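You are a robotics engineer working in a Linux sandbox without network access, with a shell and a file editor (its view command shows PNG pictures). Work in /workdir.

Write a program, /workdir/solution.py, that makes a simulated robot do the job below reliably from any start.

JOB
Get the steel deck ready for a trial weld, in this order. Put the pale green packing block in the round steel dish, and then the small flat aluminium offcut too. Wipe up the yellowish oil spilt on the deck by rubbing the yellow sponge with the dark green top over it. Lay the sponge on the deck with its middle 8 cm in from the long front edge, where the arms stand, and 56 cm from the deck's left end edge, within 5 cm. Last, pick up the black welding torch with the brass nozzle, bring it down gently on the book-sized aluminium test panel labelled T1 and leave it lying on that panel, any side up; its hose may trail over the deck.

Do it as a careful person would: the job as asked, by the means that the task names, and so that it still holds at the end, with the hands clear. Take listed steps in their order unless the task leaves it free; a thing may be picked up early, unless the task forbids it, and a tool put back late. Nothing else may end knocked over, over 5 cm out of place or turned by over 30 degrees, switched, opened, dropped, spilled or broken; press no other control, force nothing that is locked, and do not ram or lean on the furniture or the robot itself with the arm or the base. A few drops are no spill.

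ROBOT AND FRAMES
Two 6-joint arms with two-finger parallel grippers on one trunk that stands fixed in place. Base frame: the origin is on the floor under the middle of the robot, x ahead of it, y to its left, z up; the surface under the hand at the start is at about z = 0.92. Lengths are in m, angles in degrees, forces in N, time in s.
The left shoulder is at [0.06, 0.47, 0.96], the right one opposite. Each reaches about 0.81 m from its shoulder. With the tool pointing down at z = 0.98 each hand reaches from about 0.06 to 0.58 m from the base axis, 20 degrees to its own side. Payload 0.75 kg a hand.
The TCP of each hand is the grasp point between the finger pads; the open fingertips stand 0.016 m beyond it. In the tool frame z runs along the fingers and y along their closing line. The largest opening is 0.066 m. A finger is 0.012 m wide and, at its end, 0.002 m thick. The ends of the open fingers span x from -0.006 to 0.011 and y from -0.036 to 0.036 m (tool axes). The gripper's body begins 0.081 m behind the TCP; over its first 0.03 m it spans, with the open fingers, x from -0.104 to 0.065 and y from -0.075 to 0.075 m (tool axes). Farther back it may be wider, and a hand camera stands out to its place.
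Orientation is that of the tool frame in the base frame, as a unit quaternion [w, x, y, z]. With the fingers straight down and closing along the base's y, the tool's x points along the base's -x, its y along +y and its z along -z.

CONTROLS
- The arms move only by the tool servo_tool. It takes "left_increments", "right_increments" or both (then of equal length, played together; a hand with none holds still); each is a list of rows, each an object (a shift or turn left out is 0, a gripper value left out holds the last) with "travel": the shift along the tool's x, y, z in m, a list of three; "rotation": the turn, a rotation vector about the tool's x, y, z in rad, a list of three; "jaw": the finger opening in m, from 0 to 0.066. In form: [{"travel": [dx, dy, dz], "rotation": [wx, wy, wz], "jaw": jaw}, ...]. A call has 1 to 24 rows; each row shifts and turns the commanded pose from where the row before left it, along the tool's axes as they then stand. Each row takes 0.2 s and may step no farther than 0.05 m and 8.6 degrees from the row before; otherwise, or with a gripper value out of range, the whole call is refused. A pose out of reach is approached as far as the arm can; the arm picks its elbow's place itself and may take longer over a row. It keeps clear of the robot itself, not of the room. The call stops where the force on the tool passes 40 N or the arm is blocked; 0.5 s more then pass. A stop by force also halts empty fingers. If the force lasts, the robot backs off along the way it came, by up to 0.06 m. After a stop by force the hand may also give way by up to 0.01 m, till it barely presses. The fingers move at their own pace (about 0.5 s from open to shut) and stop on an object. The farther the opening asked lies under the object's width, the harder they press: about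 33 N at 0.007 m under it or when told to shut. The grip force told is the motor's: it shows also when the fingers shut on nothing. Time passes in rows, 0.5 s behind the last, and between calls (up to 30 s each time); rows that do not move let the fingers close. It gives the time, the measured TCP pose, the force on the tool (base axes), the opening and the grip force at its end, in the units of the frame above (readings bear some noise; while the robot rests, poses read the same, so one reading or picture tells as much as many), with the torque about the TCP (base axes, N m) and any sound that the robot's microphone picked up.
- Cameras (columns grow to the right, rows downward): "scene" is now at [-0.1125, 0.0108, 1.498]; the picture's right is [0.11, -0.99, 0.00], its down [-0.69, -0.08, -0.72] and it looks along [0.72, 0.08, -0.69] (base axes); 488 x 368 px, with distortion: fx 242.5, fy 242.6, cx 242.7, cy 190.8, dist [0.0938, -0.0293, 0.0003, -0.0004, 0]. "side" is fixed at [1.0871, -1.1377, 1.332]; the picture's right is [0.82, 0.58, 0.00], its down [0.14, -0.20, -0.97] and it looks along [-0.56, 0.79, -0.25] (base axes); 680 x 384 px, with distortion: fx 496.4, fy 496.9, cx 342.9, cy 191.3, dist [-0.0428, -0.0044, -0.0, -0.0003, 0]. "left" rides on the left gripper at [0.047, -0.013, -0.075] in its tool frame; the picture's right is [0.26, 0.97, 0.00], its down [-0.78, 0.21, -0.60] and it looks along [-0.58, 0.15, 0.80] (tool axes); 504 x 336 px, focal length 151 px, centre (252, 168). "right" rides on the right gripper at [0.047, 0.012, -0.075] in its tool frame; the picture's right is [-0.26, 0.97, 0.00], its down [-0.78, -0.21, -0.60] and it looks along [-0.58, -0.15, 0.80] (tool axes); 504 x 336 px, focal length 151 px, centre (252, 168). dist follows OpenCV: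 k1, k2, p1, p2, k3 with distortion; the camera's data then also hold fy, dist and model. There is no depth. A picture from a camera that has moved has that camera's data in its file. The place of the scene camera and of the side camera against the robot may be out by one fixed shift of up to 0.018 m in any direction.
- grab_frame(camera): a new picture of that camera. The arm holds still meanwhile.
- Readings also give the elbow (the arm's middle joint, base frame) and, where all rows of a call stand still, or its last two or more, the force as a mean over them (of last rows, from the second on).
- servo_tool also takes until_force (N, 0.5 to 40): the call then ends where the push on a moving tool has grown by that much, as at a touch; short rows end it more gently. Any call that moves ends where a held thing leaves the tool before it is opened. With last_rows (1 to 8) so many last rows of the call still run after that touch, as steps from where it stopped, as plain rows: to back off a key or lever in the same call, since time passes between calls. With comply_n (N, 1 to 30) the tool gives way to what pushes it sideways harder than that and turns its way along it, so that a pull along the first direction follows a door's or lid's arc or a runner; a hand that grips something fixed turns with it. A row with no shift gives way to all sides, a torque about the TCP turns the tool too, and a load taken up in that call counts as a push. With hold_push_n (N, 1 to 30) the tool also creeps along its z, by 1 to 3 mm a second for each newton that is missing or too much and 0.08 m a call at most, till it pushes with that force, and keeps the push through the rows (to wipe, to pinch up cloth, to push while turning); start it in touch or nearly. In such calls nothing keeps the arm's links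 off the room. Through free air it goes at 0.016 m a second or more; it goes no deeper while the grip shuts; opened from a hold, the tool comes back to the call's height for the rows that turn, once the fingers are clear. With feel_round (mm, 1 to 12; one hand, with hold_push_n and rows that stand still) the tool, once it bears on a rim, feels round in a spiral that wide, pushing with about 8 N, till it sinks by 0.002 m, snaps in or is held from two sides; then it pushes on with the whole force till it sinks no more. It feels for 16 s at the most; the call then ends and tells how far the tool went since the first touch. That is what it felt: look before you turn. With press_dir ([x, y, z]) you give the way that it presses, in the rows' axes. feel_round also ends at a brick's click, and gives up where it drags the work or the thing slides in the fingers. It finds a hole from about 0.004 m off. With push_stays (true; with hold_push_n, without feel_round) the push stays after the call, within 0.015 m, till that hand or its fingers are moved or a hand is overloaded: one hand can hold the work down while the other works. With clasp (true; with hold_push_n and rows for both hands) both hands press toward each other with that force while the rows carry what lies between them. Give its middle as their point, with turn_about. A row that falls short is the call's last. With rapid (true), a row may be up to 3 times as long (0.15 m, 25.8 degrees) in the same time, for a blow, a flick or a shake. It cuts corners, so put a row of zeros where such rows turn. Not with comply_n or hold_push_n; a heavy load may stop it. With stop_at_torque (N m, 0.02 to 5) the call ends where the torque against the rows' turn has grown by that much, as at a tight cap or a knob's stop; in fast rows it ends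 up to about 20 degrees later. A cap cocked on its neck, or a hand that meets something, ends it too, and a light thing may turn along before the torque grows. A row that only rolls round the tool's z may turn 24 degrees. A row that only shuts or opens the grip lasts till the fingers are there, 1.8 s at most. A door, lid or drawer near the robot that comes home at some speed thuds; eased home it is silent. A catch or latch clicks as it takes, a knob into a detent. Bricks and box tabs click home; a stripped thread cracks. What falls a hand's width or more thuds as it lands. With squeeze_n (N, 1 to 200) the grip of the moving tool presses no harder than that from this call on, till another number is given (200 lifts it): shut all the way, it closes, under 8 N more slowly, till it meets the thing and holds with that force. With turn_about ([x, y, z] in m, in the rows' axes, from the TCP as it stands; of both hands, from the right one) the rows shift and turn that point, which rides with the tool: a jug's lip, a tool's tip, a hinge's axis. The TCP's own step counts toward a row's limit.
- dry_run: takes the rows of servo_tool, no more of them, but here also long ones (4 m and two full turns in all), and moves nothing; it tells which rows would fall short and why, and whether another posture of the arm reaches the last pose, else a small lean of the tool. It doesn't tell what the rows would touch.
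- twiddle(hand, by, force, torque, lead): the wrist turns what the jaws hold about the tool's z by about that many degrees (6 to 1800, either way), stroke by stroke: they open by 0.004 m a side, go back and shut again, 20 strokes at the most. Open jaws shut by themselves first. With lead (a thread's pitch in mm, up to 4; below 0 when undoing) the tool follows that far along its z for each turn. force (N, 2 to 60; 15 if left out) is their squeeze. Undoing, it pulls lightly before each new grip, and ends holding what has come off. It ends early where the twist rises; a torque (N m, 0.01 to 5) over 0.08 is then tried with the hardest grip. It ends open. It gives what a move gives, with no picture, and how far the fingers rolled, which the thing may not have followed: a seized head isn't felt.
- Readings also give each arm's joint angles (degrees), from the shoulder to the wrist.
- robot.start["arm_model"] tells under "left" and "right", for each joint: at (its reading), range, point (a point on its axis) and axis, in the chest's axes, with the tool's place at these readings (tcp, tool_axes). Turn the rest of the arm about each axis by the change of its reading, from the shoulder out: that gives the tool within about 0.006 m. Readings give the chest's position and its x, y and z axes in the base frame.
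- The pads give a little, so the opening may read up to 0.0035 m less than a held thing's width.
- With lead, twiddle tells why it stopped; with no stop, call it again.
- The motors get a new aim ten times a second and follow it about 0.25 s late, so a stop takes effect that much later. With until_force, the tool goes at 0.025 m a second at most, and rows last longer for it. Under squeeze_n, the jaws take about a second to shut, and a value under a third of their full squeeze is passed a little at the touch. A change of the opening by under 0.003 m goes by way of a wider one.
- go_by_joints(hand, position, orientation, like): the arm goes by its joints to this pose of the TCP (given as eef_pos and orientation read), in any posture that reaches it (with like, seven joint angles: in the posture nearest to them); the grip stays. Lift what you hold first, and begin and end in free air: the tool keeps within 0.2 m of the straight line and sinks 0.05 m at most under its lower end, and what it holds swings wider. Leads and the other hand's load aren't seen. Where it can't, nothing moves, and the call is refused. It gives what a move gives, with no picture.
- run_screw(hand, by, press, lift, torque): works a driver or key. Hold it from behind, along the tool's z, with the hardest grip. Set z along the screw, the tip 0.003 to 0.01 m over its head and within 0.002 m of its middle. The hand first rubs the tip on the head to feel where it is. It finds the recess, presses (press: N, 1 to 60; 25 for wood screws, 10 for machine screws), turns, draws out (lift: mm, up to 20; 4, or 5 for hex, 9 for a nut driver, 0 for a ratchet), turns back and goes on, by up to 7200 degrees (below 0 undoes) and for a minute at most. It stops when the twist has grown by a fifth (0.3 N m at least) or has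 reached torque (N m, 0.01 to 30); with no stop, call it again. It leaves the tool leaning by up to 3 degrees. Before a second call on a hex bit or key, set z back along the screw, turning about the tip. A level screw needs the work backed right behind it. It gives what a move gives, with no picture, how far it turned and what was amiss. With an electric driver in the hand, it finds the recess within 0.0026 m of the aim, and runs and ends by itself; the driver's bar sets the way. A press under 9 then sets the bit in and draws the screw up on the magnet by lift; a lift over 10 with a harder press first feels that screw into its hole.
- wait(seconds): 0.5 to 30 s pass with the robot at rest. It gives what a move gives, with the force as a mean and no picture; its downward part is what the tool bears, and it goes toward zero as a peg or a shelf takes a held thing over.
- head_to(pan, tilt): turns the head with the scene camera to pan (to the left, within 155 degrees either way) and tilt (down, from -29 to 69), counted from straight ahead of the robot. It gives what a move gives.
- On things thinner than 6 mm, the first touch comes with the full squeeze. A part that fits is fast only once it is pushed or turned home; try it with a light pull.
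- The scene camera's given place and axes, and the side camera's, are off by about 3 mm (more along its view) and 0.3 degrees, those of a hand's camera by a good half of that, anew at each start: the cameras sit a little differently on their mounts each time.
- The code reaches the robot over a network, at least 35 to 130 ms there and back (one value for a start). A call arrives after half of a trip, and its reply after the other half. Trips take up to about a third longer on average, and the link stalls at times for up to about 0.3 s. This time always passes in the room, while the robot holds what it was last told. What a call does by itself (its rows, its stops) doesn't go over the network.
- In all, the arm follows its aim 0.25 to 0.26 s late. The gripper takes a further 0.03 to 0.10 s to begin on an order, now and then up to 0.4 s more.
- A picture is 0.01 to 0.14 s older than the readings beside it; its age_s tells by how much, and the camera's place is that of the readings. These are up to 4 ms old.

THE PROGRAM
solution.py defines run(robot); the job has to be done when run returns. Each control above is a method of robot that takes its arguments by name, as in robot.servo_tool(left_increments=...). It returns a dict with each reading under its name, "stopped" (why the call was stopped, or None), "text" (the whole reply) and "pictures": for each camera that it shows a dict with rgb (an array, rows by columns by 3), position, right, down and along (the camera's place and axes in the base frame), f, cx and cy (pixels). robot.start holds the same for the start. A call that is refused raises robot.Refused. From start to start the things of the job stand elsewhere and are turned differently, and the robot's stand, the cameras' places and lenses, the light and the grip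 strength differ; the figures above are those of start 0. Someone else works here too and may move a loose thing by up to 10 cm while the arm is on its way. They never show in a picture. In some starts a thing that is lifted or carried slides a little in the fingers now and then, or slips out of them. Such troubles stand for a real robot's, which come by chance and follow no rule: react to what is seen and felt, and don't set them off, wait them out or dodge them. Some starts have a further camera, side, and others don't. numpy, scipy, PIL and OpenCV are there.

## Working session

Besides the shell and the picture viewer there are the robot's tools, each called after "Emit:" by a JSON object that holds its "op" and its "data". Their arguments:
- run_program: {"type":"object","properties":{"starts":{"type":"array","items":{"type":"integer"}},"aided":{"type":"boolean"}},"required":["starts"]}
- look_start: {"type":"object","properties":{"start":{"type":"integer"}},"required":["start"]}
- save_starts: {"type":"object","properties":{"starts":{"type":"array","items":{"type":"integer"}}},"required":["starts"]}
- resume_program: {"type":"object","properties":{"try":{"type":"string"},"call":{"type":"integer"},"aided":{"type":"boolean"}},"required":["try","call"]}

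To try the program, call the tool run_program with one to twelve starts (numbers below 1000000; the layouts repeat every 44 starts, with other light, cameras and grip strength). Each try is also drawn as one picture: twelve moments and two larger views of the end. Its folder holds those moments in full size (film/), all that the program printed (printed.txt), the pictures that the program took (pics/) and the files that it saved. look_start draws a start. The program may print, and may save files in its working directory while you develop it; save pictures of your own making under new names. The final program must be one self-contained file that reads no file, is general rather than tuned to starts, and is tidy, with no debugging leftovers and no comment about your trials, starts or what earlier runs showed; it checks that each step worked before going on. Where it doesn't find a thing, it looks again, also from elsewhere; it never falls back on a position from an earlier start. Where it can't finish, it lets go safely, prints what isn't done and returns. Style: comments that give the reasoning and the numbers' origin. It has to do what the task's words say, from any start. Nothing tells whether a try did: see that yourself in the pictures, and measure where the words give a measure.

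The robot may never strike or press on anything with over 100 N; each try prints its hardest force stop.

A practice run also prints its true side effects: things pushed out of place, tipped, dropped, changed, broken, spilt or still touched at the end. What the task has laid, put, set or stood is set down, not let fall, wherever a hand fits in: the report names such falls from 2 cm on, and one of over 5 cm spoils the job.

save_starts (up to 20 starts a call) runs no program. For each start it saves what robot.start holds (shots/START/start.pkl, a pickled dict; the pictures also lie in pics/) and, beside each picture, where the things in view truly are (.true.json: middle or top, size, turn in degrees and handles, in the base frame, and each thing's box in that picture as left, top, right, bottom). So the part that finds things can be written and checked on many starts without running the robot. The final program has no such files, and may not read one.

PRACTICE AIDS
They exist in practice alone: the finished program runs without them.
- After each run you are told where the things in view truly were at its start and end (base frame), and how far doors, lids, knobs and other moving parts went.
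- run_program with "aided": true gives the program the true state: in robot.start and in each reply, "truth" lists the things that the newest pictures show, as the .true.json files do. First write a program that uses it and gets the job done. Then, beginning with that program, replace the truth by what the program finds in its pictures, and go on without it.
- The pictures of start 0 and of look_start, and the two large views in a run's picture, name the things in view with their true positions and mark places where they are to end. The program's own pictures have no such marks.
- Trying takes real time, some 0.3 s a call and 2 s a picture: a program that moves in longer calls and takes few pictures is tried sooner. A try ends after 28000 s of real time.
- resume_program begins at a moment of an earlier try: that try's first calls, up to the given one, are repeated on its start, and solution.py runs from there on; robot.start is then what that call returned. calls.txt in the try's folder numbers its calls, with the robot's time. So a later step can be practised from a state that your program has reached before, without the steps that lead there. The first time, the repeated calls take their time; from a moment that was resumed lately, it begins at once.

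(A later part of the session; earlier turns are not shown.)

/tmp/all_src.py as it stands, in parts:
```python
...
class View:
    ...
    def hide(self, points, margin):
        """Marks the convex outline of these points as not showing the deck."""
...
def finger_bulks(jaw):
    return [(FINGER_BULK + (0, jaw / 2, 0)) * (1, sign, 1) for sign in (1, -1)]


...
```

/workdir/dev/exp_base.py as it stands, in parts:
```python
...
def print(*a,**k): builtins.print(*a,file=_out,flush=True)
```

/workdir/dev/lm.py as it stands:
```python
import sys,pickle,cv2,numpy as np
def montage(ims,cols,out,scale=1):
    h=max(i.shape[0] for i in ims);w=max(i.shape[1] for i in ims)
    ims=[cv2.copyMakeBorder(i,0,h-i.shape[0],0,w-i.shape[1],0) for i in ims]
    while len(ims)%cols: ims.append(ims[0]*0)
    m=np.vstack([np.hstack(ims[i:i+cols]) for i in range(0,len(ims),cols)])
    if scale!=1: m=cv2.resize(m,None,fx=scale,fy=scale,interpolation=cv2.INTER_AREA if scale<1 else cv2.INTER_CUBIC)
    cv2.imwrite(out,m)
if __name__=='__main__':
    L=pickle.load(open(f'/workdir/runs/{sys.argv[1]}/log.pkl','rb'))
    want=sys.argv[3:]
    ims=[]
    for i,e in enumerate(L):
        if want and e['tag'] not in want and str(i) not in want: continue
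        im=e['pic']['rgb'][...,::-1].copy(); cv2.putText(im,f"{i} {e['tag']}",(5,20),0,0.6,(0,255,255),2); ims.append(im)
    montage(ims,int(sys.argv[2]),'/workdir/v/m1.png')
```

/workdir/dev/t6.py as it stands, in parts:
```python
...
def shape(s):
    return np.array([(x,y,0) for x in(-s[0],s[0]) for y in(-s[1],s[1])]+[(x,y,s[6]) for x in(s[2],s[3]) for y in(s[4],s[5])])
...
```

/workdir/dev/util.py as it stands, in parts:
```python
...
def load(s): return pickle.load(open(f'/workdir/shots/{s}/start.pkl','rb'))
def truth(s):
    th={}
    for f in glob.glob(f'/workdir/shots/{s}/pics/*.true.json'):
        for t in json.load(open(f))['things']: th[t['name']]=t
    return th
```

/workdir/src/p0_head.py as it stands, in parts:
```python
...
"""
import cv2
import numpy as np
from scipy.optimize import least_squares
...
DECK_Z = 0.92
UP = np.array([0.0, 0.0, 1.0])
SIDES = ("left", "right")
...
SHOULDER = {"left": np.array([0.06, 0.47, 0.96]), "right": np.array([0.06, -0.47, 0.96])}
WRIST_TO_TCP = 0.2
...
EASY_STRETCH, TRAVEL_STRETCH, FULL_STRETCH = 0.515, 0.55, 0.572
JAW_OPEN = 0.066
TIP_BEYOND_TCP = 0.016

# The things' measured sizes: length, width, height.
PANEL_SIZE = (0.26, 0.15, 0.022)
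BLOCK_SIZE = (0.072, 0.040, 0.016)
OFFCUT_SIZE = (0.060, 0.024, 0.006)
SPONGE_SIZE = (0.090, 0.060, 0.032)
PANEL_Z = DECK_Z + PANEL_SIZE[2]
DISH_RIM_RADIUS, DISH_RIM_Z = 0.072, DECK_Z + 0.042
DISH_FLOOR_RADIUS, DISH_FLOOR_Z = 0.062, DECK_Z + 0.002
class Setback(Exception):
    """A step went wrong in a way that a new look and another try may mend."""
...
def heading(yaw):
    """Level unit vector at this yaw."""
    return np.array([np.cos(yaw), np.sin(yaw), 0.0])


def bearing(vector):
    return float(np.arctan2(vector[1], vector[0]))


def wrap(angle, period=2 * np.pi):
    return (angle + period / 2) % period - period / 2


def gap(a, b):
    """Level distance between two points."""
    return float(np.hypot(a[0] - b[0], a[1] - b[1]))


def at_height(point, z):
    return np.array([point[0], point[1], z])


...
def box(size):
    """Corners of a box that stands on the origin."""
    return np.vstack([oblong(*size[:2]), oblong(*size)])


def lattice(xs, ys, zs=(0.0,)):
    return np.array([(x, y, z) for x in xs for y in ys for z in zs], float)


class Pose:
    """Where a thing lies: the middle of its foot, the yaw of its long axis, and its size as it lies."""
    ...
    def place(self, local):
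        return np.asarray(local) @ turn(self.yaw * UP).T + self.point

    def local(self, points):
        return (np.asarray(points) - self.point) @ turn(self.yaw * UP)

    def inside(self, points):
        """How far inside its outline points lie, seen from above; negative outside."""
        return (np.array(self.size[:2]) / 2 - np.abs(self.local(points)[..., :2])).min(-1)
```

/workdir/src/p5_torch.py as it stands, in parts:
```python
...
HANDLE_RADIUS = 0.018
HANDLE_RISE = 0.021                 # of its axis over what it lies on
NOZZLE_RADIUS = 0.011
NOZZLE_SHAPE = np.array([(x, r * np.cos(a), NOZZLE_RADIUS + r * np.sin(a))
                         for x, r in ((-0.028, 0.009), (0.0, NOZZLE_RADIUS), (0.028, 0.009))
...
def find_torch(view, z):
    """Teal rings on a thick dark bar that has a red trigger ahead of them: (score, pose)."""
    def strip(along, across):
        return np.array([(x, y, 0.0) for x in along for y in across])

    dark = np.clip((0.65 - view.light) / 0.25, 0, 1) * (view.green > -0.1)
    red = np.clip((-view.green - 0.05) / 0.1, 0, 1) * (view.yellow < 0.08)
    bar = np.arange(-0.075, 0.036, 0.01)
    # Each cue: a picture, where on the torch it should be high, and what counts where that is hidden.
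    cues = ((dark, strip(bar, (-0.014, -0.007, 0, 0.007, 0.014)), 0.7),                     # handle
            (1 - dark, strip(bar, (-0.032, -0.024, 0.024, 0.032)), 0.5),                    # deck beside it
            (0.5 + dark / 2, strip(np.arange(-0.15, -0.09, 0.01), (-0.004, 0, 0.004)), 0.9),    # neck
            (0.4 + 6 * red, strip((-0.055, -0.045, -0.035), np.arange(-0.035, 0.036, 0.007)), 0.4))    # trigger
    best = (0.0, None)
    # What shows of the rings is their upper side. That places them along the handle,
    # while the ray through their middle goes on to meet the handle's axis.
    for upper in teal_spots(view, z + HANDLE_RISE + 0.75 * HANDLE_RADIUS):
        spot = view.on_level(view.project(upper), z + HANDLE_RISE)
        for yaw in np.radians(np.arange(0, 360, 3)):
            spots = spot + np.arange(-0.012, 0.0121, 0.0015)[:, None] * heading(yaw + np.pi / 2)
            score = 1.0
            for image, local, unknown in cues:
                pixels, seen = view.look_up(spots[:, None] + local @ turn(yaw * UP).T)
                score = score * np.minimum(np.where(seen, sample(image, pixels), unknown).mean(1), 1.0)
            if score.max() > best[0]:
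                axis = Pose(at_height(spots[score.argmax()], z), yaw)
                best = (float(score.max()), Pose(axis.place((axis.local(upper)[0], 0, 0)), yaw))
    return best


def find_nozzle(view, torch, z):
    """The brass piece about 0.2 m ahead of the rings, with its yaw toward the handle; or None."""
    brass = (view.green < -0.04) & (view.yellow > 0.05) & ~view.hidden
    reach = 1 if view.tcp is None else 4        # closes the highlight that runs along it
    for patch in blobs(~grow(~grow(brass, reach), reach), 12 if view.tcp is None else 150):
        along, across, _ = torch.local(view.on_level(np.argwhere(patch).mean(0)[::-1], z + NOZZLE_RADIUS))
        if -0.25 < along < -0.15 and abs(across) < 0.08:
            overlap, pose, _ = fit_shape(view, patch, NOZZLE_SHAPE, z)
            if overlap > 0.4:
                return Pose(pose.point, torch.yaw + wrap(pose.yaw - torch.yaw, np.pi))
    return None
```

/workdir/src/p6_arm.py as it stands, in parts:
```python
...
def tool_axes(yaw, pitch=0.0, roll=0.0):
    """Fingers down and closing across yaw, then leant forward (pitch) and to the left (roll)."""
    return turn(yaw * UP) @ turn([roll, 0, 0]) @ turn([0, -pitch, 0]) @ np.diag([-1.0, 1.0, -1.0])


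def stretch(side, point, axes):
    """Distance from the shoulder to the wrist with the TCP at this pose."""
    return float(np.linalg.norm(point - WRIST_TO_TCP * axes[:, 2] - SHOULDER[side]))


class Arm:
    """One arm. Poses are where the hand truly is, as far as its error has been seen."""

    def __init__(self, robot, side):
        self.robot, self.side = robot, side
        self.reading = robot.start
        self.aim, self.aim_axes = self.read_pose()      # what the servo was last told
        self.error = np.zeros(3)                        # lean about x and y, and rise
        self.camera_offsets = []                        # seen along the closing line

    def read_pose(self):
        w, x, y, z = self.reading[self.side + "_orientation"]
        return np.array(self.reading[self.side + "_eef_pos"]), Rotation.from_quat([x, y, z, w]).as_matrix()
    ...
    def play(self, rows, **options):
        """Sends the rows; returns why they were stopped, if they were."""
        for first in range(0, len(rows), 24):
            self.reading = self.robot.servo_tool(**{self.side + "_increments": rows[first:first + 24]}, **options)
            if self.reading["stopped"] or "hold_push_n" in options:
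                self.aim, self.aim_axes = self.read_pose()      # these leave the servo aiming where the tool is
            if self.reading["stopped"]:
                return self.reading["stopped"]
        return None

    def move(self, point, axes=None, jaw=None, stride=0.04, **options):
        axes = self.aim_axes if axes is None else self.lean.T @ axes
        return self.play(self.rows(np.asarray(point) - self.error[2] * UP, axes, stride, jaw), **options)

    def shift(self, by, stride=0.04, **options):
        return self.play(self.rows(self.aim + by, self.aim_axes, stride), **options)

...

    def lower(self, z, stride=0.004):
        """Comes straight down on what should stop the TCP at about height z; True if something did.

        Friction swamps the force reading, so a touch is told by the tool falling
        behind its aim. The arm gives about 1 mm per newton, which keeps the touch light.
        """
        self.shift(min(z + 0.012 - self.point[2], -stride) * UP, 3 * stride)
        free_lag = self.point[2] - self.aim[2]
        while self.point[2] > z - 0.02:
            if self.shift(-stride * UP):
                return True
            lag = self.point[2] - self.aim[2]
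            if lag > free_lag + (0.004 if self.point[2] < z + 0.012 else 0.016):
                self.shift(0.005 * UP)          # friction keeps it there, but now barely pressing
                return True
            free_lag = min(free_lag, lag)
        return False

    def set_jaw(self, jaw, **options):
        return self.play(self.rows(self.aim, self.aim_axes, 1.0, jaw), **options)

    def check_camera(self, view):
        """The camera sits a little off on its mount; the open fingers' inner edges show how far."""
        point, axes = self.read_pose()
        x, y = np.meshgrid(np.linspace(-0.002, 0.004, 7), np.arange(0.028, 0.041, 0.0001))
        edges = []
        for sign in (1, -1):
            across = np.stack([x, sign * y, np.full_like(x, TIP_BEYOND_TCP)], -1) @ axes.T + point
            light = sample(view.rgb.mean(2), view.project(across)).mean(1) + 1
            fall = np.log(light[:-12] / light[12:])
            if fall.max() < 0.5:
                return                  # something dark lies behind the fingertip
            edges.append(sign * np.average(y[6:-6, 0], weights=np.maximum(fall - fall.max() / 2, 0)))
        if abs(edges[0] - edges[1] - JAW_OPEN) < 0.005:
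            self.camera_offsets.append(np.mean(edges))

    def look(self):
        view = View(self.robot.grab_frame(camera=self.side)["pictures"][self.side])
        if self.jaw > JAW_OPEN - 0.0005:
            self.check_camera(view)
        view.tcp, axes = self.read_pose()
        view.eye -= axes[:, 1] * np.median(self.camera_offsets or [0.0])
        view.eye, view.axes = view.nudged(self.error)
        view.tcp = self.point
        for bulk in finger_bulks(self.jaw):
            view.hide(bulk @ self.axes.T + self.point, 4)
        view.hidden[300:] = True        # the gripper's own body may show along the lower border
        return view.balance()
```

```bash
cd /workdir && python3 - <<'EOF'
s=open('src/p6_arm.py').read()
a=s.index('def stretch('); b=s.index('class Arm:')
s=s[:a]+'''def stretch(side, points, axes):
    """Distance from the shoulder to the wrist with the TCP at these points."""
    return np.linalg.norm(points - WRIST_TO_TCP * axes[:, 2] - SHOULDER[side], axis=-1)


def drawn_in(side, point, axes):
    """The point, moved level toward the shoulder as far as an easy stretch needs."""
    wrist = point - WRIST_TO_TCP * axes[:, 2] - SHOULDER[side]
    excess = np.hypot(wrist[0], wrist[1]) - np.sqrt(TRAVEL_STRETCH ** 2 - wrist[2] ** 2)
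    return point - max(excess, 0.0) * heading(bearing(wrist))


'''+s[b:]
s=s.replace('''        self.camera_offsets = []                        # seen along the closing line
''','''        self.camera_offsets = []                        # seen along the closing line
        self.load = None                                # corners of what it holds, in tool axes
        self.parked = False
''')
s=s.replace('''        for first in range(0, len(rows), 24):
''','''        self.parked = False
        for first in range(0, len(rows), 24):
''')
a=s.index('    def lower('); b=s.index('    def set_jaw')
s=s[:a]+'''    def go(self, point, axes=None, jaw=None, stride=0.04):
        """A move through free air. Friction alone may stop one, so it gets a second, slower try."""
        axes = self.lean @ self.aim_axes if axes is None else axes
        for pace in (1.0, 0.5):
            stopped = self.move(point, axes, jaw, pace * stride)
            self.check_hold()
            if not stopped:
                return
        raise Setback(f"the {self.side} arm was stopped on its way")

    def rise(self, z, stride=0.02):
        """Up to this height by the readings: on its way up the tool trails its aim, the more so with a load."""
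        for _ in range(5):
            if self.point[2] > z - 0.004:
                return
            self.shift(drawn_in(self.side, at_height(self.point, z + 0.004), self.axes) - self.point, stride)
            self.check_hold()

    def travel(self, point, axes, jaw):
        """Takes the empty hand up, across above everything, and down to this pose."""
        self.rise(TRAVEL_Z - 0.02)
        if gap(point, self.point) > 0.03 or np.trace(axes.T @ self.axes) < 2.9:
            self.go(drawn_in(self.side, at_height(point, max(point[2], TRAVEL_Z)), axes), axes, jaw)
        self.go(point, axes, jaw, 0.02)

    def park(self):
        """Out of the head camera's way and the other arm's."""
        if self.parked:
            return
        self.rise(TRAVEL_Z - 0.02)
        self.error = np.zeros(3)                # it goes with the posture
        point, axes = SHOULDER[self.side] + (0.21, 0.0, 0.19), tool_axes(0.0)
        self.go(point, axes, JAW_OPEN)
        # After a stop, the aim is known only to a degree or so. A move by joints sets it exactly.
        x, y, z, w = Rotation.from_matrix(axes).as_quat()
        self.reading = self.robot.go_by_joints(hand=self.side, position=point.tolist(), orientation=[w, x, y, z],
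                                               like=self.reading[self.side + "_joint angles"])
        self.parked = True

    def lower(self, z, stride=0.004):
        """Comes straight down on what should stop the TCP at about height z; True if something did.

        Friction swamps the force reading, so a touch is told by the tool falling
        behind its aim. The arm gives about 1 mm per newton, which keeps the touch light.
        """
        free_lag = 0.01
        while self.point[2] > z - 0.02:
            far = self.point[2] - (z + 0.012)
            stopped = self.shift(-np.clip(far, stride, 3 * stride) * UP)
            lag = self.point[2] - self.aim[2]
            self.check_hold()
            if stopped or lag > (max(free_lag, 0.0) + 0.012 if far > 0 else free_lag + 0.004):
                self.shift(0.005 * UP)          # friction keeps it there, but now barely pressing
                return True
            free_lag = lag if far > 0 else min(free_lag, lag)
        return False

'''+s[b:]
s=s.replace('''    def check_camera(''','''    def shut(self, jaw, squeeze, thing):
        """Closes on a thing, and from now on watches that it stays."""
        self.set_jaw(jaw, squeeze_n=squeeze)
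        self.set_jaw(jaw)                       # lets a soft grip finish closing
        self.load = (thing.place(box(thing.size)) - self.point) @ self.axes
        self.held_width = self.jaw
        self.check_hold()

    def check_hold(self):
        if self.load is None:
            return
        # Fingers that were told to stop at a width show a loss by their force alone.
        if self.jaw < 0.5 * self.held_width or self.reading[self.side + "_grasp_force"] < 1.5:
            self.load = None
            raise Setback(f"the {self.side} hand lost its grip")

    def release(self, jaw):
        """Opens a little at a time, so that the thing settles, and draws back along the fingers."""
        self.load = None
        rows = [{"jaw": float(width)} for width in np.arange(self.jaw + 0.004, min(jaw, JAW_OPEN), 0.004)]
        self.play(rows + [{"jaw": float(min(jaw, JAW_OPEN))}], squeeze_n=200)
        self.shift(-0.06 * self.axes[:, 2], 0.015)

    def hide_in(self, view):
        """Marks where this arm may stand in the head camera's picture."""
        cube = lattice((-1, 1), (-1, 1), (-1, 1))
        joints = (SHOULDER[self.side], np.array(self.reading[self.side + "_elbow"]),
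                  self.point - WRIST_TO_TCP * self.axes[:, 2])
        for near, far in zip(joints, joints[1:]):
            view.hide(np.vstack([near + 0.035 * cube, far + 0.035 * cube]), 1)
        hand = np.vstack([cube * (0.075, 0.08, 0.06) - (0.02, 0, 0.14), cube * (0.01, 0.04, 0) + (0, 0, 0.016)])
        for bulk in [hand] + ([] if self.load is None else [self.load]):
            view.hide(bulk @ self.axes.T + self.point, 3)

    def check_camera(''')
s=s.replace("        for bulk in finger_bulks(self.jaw):","        for bulk in finger_bulks(self.jaw) + ([] if self.load is None else [self.load]):")
s=s.replace("        self.parked = False\n\n    def read_pose","        self.held_width = 0.0\n        self.parked = False\n\n    def read_pose")
open('src/p6_arm.py','w').write(s.rstrip()+'\n\n\n')
s=open('src/p0_head.py').read()
s=s.replace("JAW_OPEN = 0.066\n","JAW_OPEN = 0.066\nTRAVEL_Z = DECK_Z + 0.13    # an empty hand at any lean clears all that lies within its reach\n")
s=s.replace("import cv2\n","from collections import namedtuple\n\nimport cv2\n")
open('src/p0_head.py','w').write(s)
s=open('src/p5_torch.py').read()
s=s.replace('''    def strip(along, across):
        return np.array([(x, y, 0.0) for x in along for y in across])

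''','').replace('strip(','lattice(')
s=s.replace("Pose(axis.place((axis.local(upper)[0], 0, 0)), yaw))","Pose(axis.place((axis.local(upper)[0], 0, 0)), yaw, HANDLE_SIZE))")
s=s.replace("return Pose(pose.point, torch.yaw + wrap(pose.yaw - torch.yaw, np.pi))","return Pose(pose.point, torch.yaw + wrap(pose.yaw - torch.yaw, np.pi), NOZZLE_SIZE)")
s=s.replace("NOZZLE_RADIUS = 0.011\n","HANDLE_SIZE = (0.18, 2 * HANDLE_RADIUS, HANDLE_RISE + HANDLE_RADIUS)\nNOZZLE_RADIUS = 0.011\nNOZZLE_SIZE = (0.056, 2 * NOZZLE_RADIUS, 2 * NOZZLE_RADIUS)\n")
open('src/p5_torch.py','w').write(s)
EOF
cat > src/p7_plan.py <<'EOF'
# ---------------------------------------------------------------- choosing grips and places

# How a thing is taken: the opening beforehand, the share of its width that the
# fingers are told to close to, their force, how far their tips stay above the
# ground, the most pitch and roll in degrees, and the places along it.
Hold = namedtuple("Hold", "jaw shut_to squeeze tip_rise pitch roll offsets")
HOLDS = {
    # A hard squeeze on the block's sloping sides shoots it out of the fingers.
    "block": Hold(JAW_OPEN, 0.0, 8, 0.0, 45, 10, (0.0,)),
    # A rolled hand would pass over the 6 mm offcut with one fingertip.
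    "offcut": Hold(0.05, 0.0, 200, 0.0, 45, 5, (0.0,)),
    # Squashed to 0.58 the foam pushes back with 7 N. The tips must not scrape when wiping.
    "sponge": Hold(JAW_OPEN, 0.58, 200, 0.011, 55, 20, (0.0, -0.01, -0.02)),
    "nozzle": Hold(0.05, 0.0, 200, 0.0, 45, 15, (0.012,)),
    # The trigger ends 30 mm ahead of the rings; a finger pitched further would press it.
    "torch": Hold(JAW_OPEN, 0.0, 200, 0.0, 15, 20, (0.0,)),
}

# The gripper's body in tool axes, from the robot's description with 5 mm to spare.
BODY = np.vstack([lattice(np.linspace(-0.109, 0.07, 8), np.linspace(-0.08, 0.08, 7), (-0.076,)),
                  lattice((0.07,), np.linspace(-0.08, 0.08, 7), (-0.105, -0.135))])
# A finger is a wedge: points on its back, with y counted from its pad.
FINGER_BACK = np.array([(x, y, z) for y, z in ((0.002, 0.016), (0.012, 0.0), (0.025, -0.024), (0.04, -0.055))
                        for x in (-0.007, 0.009)])


def heights(things, points):
    """The height of what stands under each point. The one thing without a size is the round dish."""
    top = np.full(np.shape(points)[:-1], DECK_Z)
    for thing in things:
        if thing.size is None:
            radius = np.linalg.norm((points - thing.point)[..., :2], axis=-1)
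            z = np.interp(radius, (DISH_FLOOR_RADIUS, DISH_RIM_RADIUS, DISH_RIM_RADIUS + 0.006),
                          (DISH_FLOOR_Z, DISH_RIM_Z, DISH_RIM_Z), right=DECK_Z)
        else:
            z = np.where(thing.inside(points) > -0.003, thing.point[2] + thing.size[2], DECK_Z)
        top = np.maximum(top, z)
    return top


def footprint(size, margin=0.0):
    return lattice(np.linspace(-1, 1, 7) * (size[0] / 2 + margin), np.linspace(-1, 1, 5) * (size[1] / 2 + margin))


def facing(side, pose):
    """The pose of a thing whose ends are alike, with the yaw that points away from this shoulder."""
    outward = bearing(pose.point - SHOULDER[side])
    return Pose(pose.point, outward + wrap(pose.yaw - outward, np.pi), pose.size)


class Grip:
    """How a hand stands to a thing. Kept from pick to place, it sets the thing down level."""

    def __init__(self, name, side, pitch, roll=0.0, offset=0.0):
        self.name, self.side, self.hold = name, side, HOLDS[name]
        self.pitch, self.roll, self.offset = pitch, roll, offset

    def fingers(self, jaw):
        return np.vstack([(FINGER_BACK + (0, jaw / 2, 0)) * (1, sign, 1) for sign in (1, -1)])

    def axes(self, yaw):
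        return tool_axes(yaw, self.pitch, self.roll)

    def point(self, pose, jaw):
        """The TCP that puts the lower fingertip at its height over the thing's foot."""
        depth = -(self.fingers(jaw) @ self.axes(0.0)[2]).min()
        return pose.place((self.offset, 0.0, depth + self.hold.tip_rise))

    def strain(self, spots, yaw, things, size=None):
        """How awkward it is to take a thing at these spots, or to put one of this size there.

        About 1 is easy; infinite is out of reach or would run into something.
        """
        jaw = self.hold.jaw if size is None else min(size[1] + 0.008, JAW_OPEN)
        axes, frame = self.axes(yaw), Pose(np.zeros(3), yaw)
        tcp = self.point(frame, jaw)
        bulk = np.vstack([BODY, self.fingers(jaw)]) @ axes.T + tcp
        if size is not None:
            bulk = np.vstack([bulk, frame.place(footprint(size))])
        spots = np.atleast_2d(spots)
        span = stretch(self.side, spots + tcp, axes)
        clash = (heights(things, spots[:, None] + bulk) - spots[:, None, 2] - bulk[:, 2]).max(1)
        outward = spots - SHOULDER[self.side]
        twist = np.abs(wrap(yaw - np.arctan2(outward[:, 1], outward[:, 0])))
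        cost = ((self.pitch / 0.45) ** 2 + 2 * abs(self.roll) / np.radians(self.hold.roll) + 60 * abs(self.offset)
                + (np.maximum(span - EASY_STRETCH, 0) / 0.03) ** 2 + 0.2 * twist ** 2 + np.maximum(clash, 0) / 0.005)
        return np.where((span < FULL_STRETCH) & (clash < 0.01) & (twist < 2.6), cost, np.inf)


def grips_for(name, pose, things):
    """All ways to take a thing, easiest first: (strain, grip, the pose with the hand's yaw)."""
    hold, ways = HOLDS[name], []
    for side in SIDES:
        if gap(pose.point, SHOULDER[side]) > FULL_STRETCH + WRIST_TO_TCP + 0.03:
            continue
        faced = pose if name in ("torch", "nozzle") else facing(side, pose)
        for pitch, roll, offset in lattice(np.arange(0, hold.pitch + 1, 5), np.arange(-hold.roll, hold.roll + 1, 5),
                                           hold.offsets):
            grip = Grip(name, side, np.radians(pitch), np.radians(roll), offset)
            ways.append((float(grip.strain(faced.point, faced.yaw, things)[0]), grip, faced))
    return sorted((way for way in ways if way[0] < np.inf), key=lambda way: way[0])


def easiest(grip, places, things):
    """Of some (pose, drawback) places, the one where the held thing is put most easily: (cost, pose)."""
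    return min(((drawback + float(grip.strain(pose.point, pose.yaw, things, pose.size)[0]), pose)
                for pose, drawback in places), key=lambda way: way[0])


def wipe_path(grip, size, oil, things):
    """Poses of the sponge that take it over all of the oil: (cost, poses)."""
    middle = (oil.min(0) + oil.max(0)) / 2
    best = (np.inf, None)
    for yaw in bearing(middle - SHOULDER[grip.side]) + np.radians(np.arange(-90, 91, 15)):
        frame = Pose(middle, yaw)
        # The sponge's ends go 18 mm past the oil, for what the cameras and the
        # arm are off. The strokes go sideways till its middle is at the oil's edge.
        half = np.abs(frame.local(oil)).max(0)
        along, across = max(half[0] + 0.018 - size[0] / 2, 0.008), max(half[1], 0.025)
        turns = [(0, 0), (0, 1), (0, -1), (1, -1), (1, 1), (-1, 1), (-1, -1), (1, -1), (1, 1), (0, 1), (0, -1),
                 (-1, -1), (-1, 1), (0, 0)]
        shares = np.linspace(1, 0, 6)
        cost, poses = 0.0, []
        for u, v in turns:
            # A stroke is cut short where it would leave the reach or meet something.
            spots = frame.place(shares[:, None] * (u * along, v * across, 0.0))
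            strain = grip.strain(spots, yaw, things, size) + 10 * (1 - shares)
            cost += strain.min() / len(turns)
            poses.append(Pose(spots[strain.argmin()], yaw, size))
        if cost < best[0]:
            best = (cost, poses)
    return best


EOF
cat > dev/t20.py <<'EOF'
from core import *
import time
R=np.radians
def world(s):
    T=truth(s);D=np.array(T['steel deck']['top']);k={}
    f=lambda n,size,z:Pose(at_height(T[n]['centre'],z),R(T[n]['yaw']),size)
    k['panel']=f('aluminium test panel',PANEL_SIZE,DECK_Z);k['block']=f('packing block',BLOCK_SIZE,PANEL_Z);k['offcut']=f('aluminium offcut',OFFCUT_SIZE,PANEL_Z)
    k['dish']=Pose(at_height(T['steel parts dish']['centre'],DECK_Z))
    c=np.array(T['sponge']['corners']);d=c[1]-c[0];e=c[2]-c[1]
    if np.linalg.norm(d[:2])<np.linalg.norm(e[:2]): d=e
    k['sponge']=Pose(at_height(T['sponge']['centre'],DECK_Z),bearing(d),SPONGE_SIZE)
    k['torch']=Pose(D+(.142,-.171,0),R(-44),HANDLE_SIZE);k['nozzle']=Pose(D+(-.03,-.052,0),0,NOZZLE_SIZE)
    oil=np.array([D+(-.135,.18,0)+heading(a)*(.038,.047,0) for a in np.arange(12)*np.pi/6])
    return D,k,oil
def g(w): return 'NONE' if not w else f"{w[0][1].side[0]} p{np.degrees(w[0][1].pitch):.0f} r{np.degrees(w[0][1].roll):.0f} o{w[0][1].offset*1000:.0f} c{w[0][0]:.1f}"
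if __name__=='__main__':
  for s in range(44):
    D,k,oil=world(s);o=[]
    for n in('block','offcut','sponge','nozzle'):
        t=time.time();w=grips_for(n,k[n],[p for m,p in k.items() if m!=n]);o.append(g(w))
    th=[k['dish'],k['panel']]
    wp=[(round(wipe_path(Grip('sponge',h,R(p)),SPONGE_SIZE,oil,th)[0],1),h[0],p) for h in SIDES for p in(15,25,35)]
    print(s,D[:2],'|'.join(o),'wipe',min(wp),'gap %.0f %.0f'%(-1000*k['panel'].inside(oil).max(),1000*(min(gap(p,k['dish'].point) for p in oil)-.075)),'pan',round(np.degrees(wrap(k['panel'].yaw-R(-34),np.pi))),k['panel'].point[:2])
EOF
cd dev; time python3 t20.py | sed 's/np.float64//'
```

```text
0 [ 0.57 -0.15] r p0 r0 o0 c0.1|r p0 r0 o0 c0.1|l p30 r20 o0 c3.8|r p20 r0 o12 c1.6 wipe ((1.2), 'l', 25) gap 97 99 pan -70 [ 0.383 -0.238]
1 [ 0.57 -0.15] r p0 r0 o0 c0.1|r p0 r0 o0 c0.1|l p0 r0 o0 c0.2|r p20 r0 o12 c1.6 wipe ((1.4), 'l', 25) gap 48 112 pan -68 [ 0.341 -0.179]
2 [ 0.62 -0.3 ] r p0 r0 o0 c0.5|r p0 r0 o0 c0.4|l p55 r5 o-20 c8.5|r p20 r0 o12 c1.3 wipe ((0.8), 'r', 15) gap 121 122 pan -55 [ 0.449 -0.419]
3 [ 0.62 -0.3 ] r p0 r0 o0 c0.0|r p0 r0 o0 c0.0|r p55 r-10 o-20 c10.2|r p20 r0 o12 c1.3 wipe ((0.8), 'r', 15) gap 59 129 pan 54 [ 0.375 -0.35 ]
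4 [ 0.57 -0.3 ] r p0 r0 o0 c0.1|r p0 r0 o0 c0.2|l p25 r0 o0 c1.5|r p5 r0 o12 c0.8 wipe ((0.3), 'r', 15) gap 52 121 pan -69 [ 0.36  -0.336]
5 [ 0.57 -0.2 ] r p0 r0 o0 c0.2|r p0 r0 o0 c0.3|l p10 r0 o0 c0.3|r p15 r0 o12 c1.1 wipe ((1.4), 'r', 25) gap 88 127 pan -56 [ 0.38  -0.285]
6 [ 0.57 -0.15] r p0 r0 o0 c0.2|r p0 r0 o0 c0.1|l p0 r0 o0 c0.2|r p20 r0 o12 c1.6 wipe ((1.2), 'l', 25) gap 113 130 pan -63 [ 0.366 -0.253]
7 [ 0.57 -0.15] r p0 r0 o0 c0.2|r p0 r0 o0 c0.4|l p30 r0 o0 c1.8|r p20 r0 o12 c1.6 wipe ((1.2), 'l', 25) gap 171 120 pan -49 [ 0.397 -0.325]
8 [ 0.57 -0.05] r p0 r0 o0 c0.2|r p0 r0 o0 c0.1|l p5 r0 o0 c0.2|r p40 r0 o12 c3.6 wipe ((0.3), 'l', 15) gap 102 101 pan -49 [ 0.287 -0.167]
9 [ 0.57 -0.05] r p5 r0 o0 c0.1|r p0 r0 o0 c0.0|l p0 r0 o0 c0.0|r p40 r0 o12 c3.6 wipe ((0.3), 'l', 15) gap 108 135 pan -74 [ 0.354 -0.141]
10 [ 0.57 -0.25] r p0 r0 o0 c0.1|r p0 r0 o0 c0.2|l p10 r20 o0 c5.5|r p10 r0 o12 c0.9 wipe ((0.7), 'r', 15) gap 161 124 pan -86 [ 0.356 -0.412]
11 [ 0.57 -0.15] r p0 r0 o0 c0.3|r p0 r0 o0 c0.2|l p0 r0 o0 c0.1|r p20 r0 o12 c1.6 wipe ((1.2), 'l', 25) gap 81 109 pan -36 [ 0.308 -0.192]
12 [ 0.62 -0.2 ] r p0 r0 o0 c0.0|r p0 r0 o0 c0.0|l p15 r10 o0 c2.0|r p25 r0 o12 c2.0 wipe ((2.2), 'r', 35) gap 53 112 pan 50 [ 0.388 -0.228]
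13 [ 0.62 -0.1 ] r p0 r0 o0 c0.2|r p0 r0 o0 c0.3|l p30 r0 o0 c1.6|r p40 r0 o12 c3.8 wipe ((1.1), 'l', 25) gap 90 122 pan -44 [ 0.371 -0.216]
14 [ 0.57 -0.25] r p0 r0 o0 c0.1|r p0 r0 o0 c0.1|l p25 r0 o0 c1.3|r p10 r0 o12 c0.9 wipe ((0.7), 'r', 15) gap 80 89 pan -81 [ 0.357 -0.315]
15 [ 0.57 -0.15] r p0 r0 o0 c0.1|r p0 r0 o0 c0.2|l p0 r0 o0 c0.3|r p20 r0 o12 c1.6 wipe ((1.2), 'l', 25) gap 89 88 pan -58 [ 0.364 -0.234]
16 [ 0.62 -0.1 ] r p0 r0 o0 c0.1|r p20 r0 o0 c0.9|l p30 r20 o0 c6.5|r p40 r0 o12 c3.8 wipe ((1.8), 'l', 25) gap 39 70 pan -69 [ 0.422 -0.126]
17 [ 0.57 -0.3 ] r p0 r0 o0 c0.3|r p0 r0 o0 c0.2|l p15 r15 o0 c2.5|r p5 r0 o12 c0.8 wipe ((2.5), 'r', 15) gap 10 125 pan -59 [ 0.386 -0.305]
18 [ 0.57 -0.3 ] r p0 r0 o0 c0.3|r p0 r0 o0 c0.5|l p35 r0 o0 c2.7|r p5 r0 o12 c0.8 wipe ((0.3), 'r', 15) gap 68 89 pan -51 [ 0.371 -0.371]
19 [ 0.57 -0.2 ] r p0 r0 o0 c0.3|r p0 r0 o0 c0.2|l p10 r0 o0 c0.3|r p15 r0 o12 c1.1 wipe ((1.4), 'r', 25) gap 109 96 pan -59 [ 0.387 -0.304]
20 [ 0.57 -0.25] r p0 r0 o0 c0.1|r p0 r0 o0 c0.1|l p20 r-20 o0 c3.1|r p10 r0 o12 c0.9 wipe ((0.7), 'r', 15) gap 85 112 pan -79 [ 0.357 -0.319]
21 [ 0.57 -0.15] r p0 r0 o0 c0.0|r p0 r0 o0 c0.0|l p0 r0 o0 c0.9|r p20 r0 o12 c1.6 wipe ((1.2), 'l', 25) gap 48 107 pan 57 [ 0.332 -0.194]
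22 [ 0.57 -0.25] r p0 r0 o0 c0.2|r p0 r0 o0 c0.1|l p0 r10 o0 c1.5|r p10 r0 o12 c0.9 wipe ((0.7), 'r', 15) gap 163 137 pan 16 [ 0.324 -0.331]
23 [ 0.57 -0.25] r p0 r0 o0 c0.4|r p0 r0 o0 c0.2|l p5 r-20 o0 c3.0|r p10 r0 o12 c0.9 wipe ((0.7), 'r', 15) gap 132 155 pan -23 [ 0.356 -0.402]
24 [ 0.57 -0.25] r p0 r0 o0 c0.4|r p0 r0 o0 c0.2|l p5 r0 o0 c0.3|r p10 r0 o12 c0.9 wipe ((0.7), 'r', 15) gap 135 111 pan -58 [ 0.321 -0.378]
25 [ 0.57 -0.25] r p0 r0 o0 c0.1|r p0 r0 o0 c0.2|l p30 r0 o0 c1.7|r p10 r0 o12 c0.9 wipe ((0.9), 'r', 15) gap 24 99 pan -57 [ 0.347 -0.269]
26 [ 0.57 -0.15] r p0 r0 o0 c0.0|r p0 r0 o0 c0.1|l p0 r0 o0 c0.2|r p20 r0 o12 c1.6 wipe ((1.2), 'l', 25) gap 97 145 pan -69 [ 0.335 -0.227]
27 [ 0.57 -0.3 ] r p0 r0 o0 c0.3|r p0 r0 o0 c0.5|l p55 r0 o0 c5.9|r p5 r0 o12 c0.8 wipe ((0.3), 'r', 15) gap 54 117 pan -42 [ 0.33  -0.351]
28 [ 0.57 -0.15] r p0 r0 o0 c0.2|r p0 r0 o0 c0.1|l p5 r0 o0 c0.2|r p20 r0 o12 c1.6 wipe ((1.2), 'l', 25) gap 129 112 pan 26 [ 0.326 -0.208]
29 [ 0.57 -0.25] r p0 r0 o0 c0.3|r p0 r0 o0 c0.4|l p40 r0 o0 c2.6|r p10 r0 o12 c0.9 wipe ((0.7), 'r', 15) gap 82 132 pan -26 [ 0.331 -0.285]
30 [ 0.57 -0.3 ] r p0 r0 o0 c0.4|r p0 r0 o0 c0.4|l p15 r20 o0 c3.0|r p5 r0 o12 c0.8 wipe ((0.3), 'r', 15) gap 121 76 pan -53 [ 0.391 -0.421]
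31 [ 0.57 -0.2 ] r p0 r0 o0 c0.1|r p0 r0 o0 c0.1|l p30 r-20 o0 c4.0|r p15 r0 o12 c1.1 wipe ((1.4), 'r', 25) gap 80 136 pan 44 [ 0.321 -0.245]
32 [ 0.57 -0.25] r p0 r0 o0 c0.1|r p0 r0 o0 c0.2|l p25 r0 o0 c1.6|r p10 r0 o12 c0.9 wipe ((1.1), 'r', 25) gap 32 96 pan -64 [ 0.381 -0.273]
33 [ 0.57 -0.15] r p0 r0 o0 c0.0|r p0 r0 o0 c0.1|l p10 r0 o0 c0.2|r p20 r0 o12 c1.6 wipe ((1.2), 'l', 25) gap 67 96 pan -65 [ 0.292 -0.194]
34 [ 0.57 -0.15] r p0 r0 o0 c0.1|r p0 r0 o0 c0.0|l p0 r0 o0 c0.0|r p20 r0 o12 c1.6 wipe ((1.2), 'l', 25) gap 231 124 pan 30 [ 0.318 -0.316]
35 [ 0.57 -0.15] r p0 r0 o0 c0.1|r p0 r0 o0 c0.2|l p35 r0 o0 c2.2|r p20 r0 o12 c1.6 wipe ((1.7), 'l', 25) gap 27 92 pan -48 [ 0.346 -0.179]
36 [ 0.57 -0.3 ] r p0 r0 o0 c0.4|r p0 r0 o0 c0.3|l p20 r0 o0 c0.9|r p5 r0 o12 c0.8 wipe ((0.3), 'r', 15) gap 182 94 pan -55 [ 0.317 -0.481]
37 [ 0.62 -0.1 ] r p0 r0 o0 c0.1|r p0 r0 o0 c0.1|l p20 r0 o0 c0.6|r p40 r0 o12 c3.8 wipe ((1.1), 'l', 25) gap 156 69 pan -79 [ 0.388 -0.238]
38 [ 0.57 -0.15] r p0 r0 o0 c0.1|r p0 r0 o0 c0.1|l p25 r-15 o0 c3.0|r p20 r0 o12 c1.6 wipe ((1.2), 'l', 25) gap 211 145 pan 31 [ 0.328 -0.298]
39 [ 0.62 -0.25] r p0 r0 o0 c0.3|r p0 r0 o0 c0.5|l p40 r0 o0 c2.8|r p20 r0 o12 c1.6 wipe ((1.3), 'r', 25) gap 131 144 pan -52 [ 0.425 -0.383]
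40 [ 0.57 -0.25] r p0 r0 o0 c0.3|r p0 r0 o0 c0.2|l p35 r0 o0 c2.3|r p10 r0 o12 c0.9 wipe ((1.1), 'r', 25) gap 24 97 pan -55 [ 0.366 -0.272]
41 [ 0.57 -0.15] r p0 r0 o0 c0.0|r p0 r0 o0 c0.0|l p0 r0 o0 c0.0|r p20 r0 o12 c1.6 wipe ((1.2), 'l', 25) gap 68 130 pan -86 [ 0.359 -0.207]
42 [ 0.57 -0.15] r p0 r0 o0 c0.2|r p0 r0 o0 c0.4|NONE|r p20 r0 o12 c1.6 wipe ((1.2), 'l', 25) gap 86 121 pan -38 [ 0.333 -0.265]
43 [ 0.57 -0.25] r p0 r0 o0 c0.1|r p0 r0 o0 c0.1|l p5 r0 o0 c0.2|r p10 r0 o12 c0.9 wipe ((4.5), 'r', 25) gap 4 113 pan 35 [ 0.334 -0.198]
real	0m20.231s
user	0m20.177s
sys	0m0.083s
```

```bash
cd /workdir/dev && cat > t21.py <<'EOF'
from t20 import *
import core
for s in(42,3,2,16,27,10):
    D,k,oil=world(s);P=k['sponge']
    print(s,P.point,[ (h,round(gap(P.point,SHOULDER[h]),3),round(np.degrees(wrap(P.yaw-bearing(P.point-SHOULDER[h]),np.pi)))) for h in SIDES])
    for pm,rm,off in((55,20,(0,-.01,-.02)),(55,30,(0,-.01,-.02)),(55,20,(0,-.01,-.02,-.03)),(65,35,(0,-.01,-.02,-.03))):
        HOLDS['sponge']=Hold(JAW_OPEN,.58,200,.011,pm,rm,off)
        w=grips_for('sponge',P,[p for m,p in k.items() if m!='sponge'])
        print('   ',pm,rm,off,g(w),w and round(float(stretch(w[0][1].side,w[0][1].point(w[0][2],.066),w[0][1].axes(w[0][2].yaw))),3))
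EOF
python3 t21.py
```

```text
42 [0.609 0.179 0.92 ] [('left', 0.621, 81), ('right', 0.85, 3)]
    55 20 (0, -0.01, -0.02) NONE []
    55 30 (0, -0.01, -0.02) l p10 r-30 o0 c3.7 0.547
    55 20 (0, -0.01, -0.02, -0.03) NONE []
    65 35 (0, -0.01, -0.02, -0.03) l p5 r-35 o0 c2.8 0.533
3 [ 0.636 -0.002  0.92 ] [('left', 0.745, -86), ('right', 0.742, 16)]
    55 20 (0, -0.01, -0.02) r p55 r-10 o-20 c10.2 0.571
    55 30 (0, -0.01, -0.02) r p55 r-15 o-20 c9.9 0.568
    55 20 (0, -0.01, -0.02, -0.03) r p55 r0 o-30 c9.4 0.568
    65 35 (0, -0.01, -0.02, -0.03) r p60 r0 o-30 c9.1 0.556
2 [ 0.59  -0.011  0.92 ] [('left', 0.716, -25), ('right', 0.701, 71)]
    55 20 (0, -0.01, -0.02) l p55 r5 o-20 c8.5 0.56
    55 30 (0, -0.01, -0.02) l p50 r25 o-20 c8.0 0.549
    55 20 (0, -0.01, -0.02, -0.03) l p55 r0 o-30 c8.3 0.557
    65 35 (0, -0.01, -0.02, -0.03) l p45 r35 o-20 c7.5 0.549
16 [0.636 0.214 0.92 ] [('left', 0.63, -67), ('right', 0.894, 39)]
    55 20 (0, -0.01, -0.02) l p30 r20 o0 c6.5 0.566
    55 30 (0, -0.01, -0.02) l p20 r30 o0 c3.8 0.544
    55 20 (0, -0.01, -0.02, -0.03) l p30 r20 o0 c6.5 0.566
    65 35 (0, -0.01, -0.02, -0.03) l p15 r35 o0 c3.0 0.534
27 [ 0.545 -0.017  0.92 ] [('left', 0.687, 22), ('right', 0.664, -66)]
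    55 20 (0, -0.01, -0.02) l p55 r0 o0 c5.9 0.549
    55 30 (0, -0.01, -0.02) l p55 r0 o0 c5.9 0.549
    55 20 (0, -0.01, -0.02, -0.03) l p55 r0 o0 c5.9 0.549
    65 35 (0, -0.01, -0.02, -0.03) r p25 r35 o0 c5.2 0.557
10 [0.517 0.07  0.92 ] [('left', 0.607, -80), ('right', 0.707, 9)]
    55 20 (0, -0.01, -0.02) l p10 r20 o0 c5.5 0.566
    55 30 (0, -0.01, -0.02) l p5 r30 o0 c2.9 0.536
    55 20 (0, -0.01, -0.02, -0.03) l p10 r20 o0 c5.5 0.566
    65 35 (0, -0.01, -0.02, -0.03) l p0 r35 o0 c2.5 0.522
```

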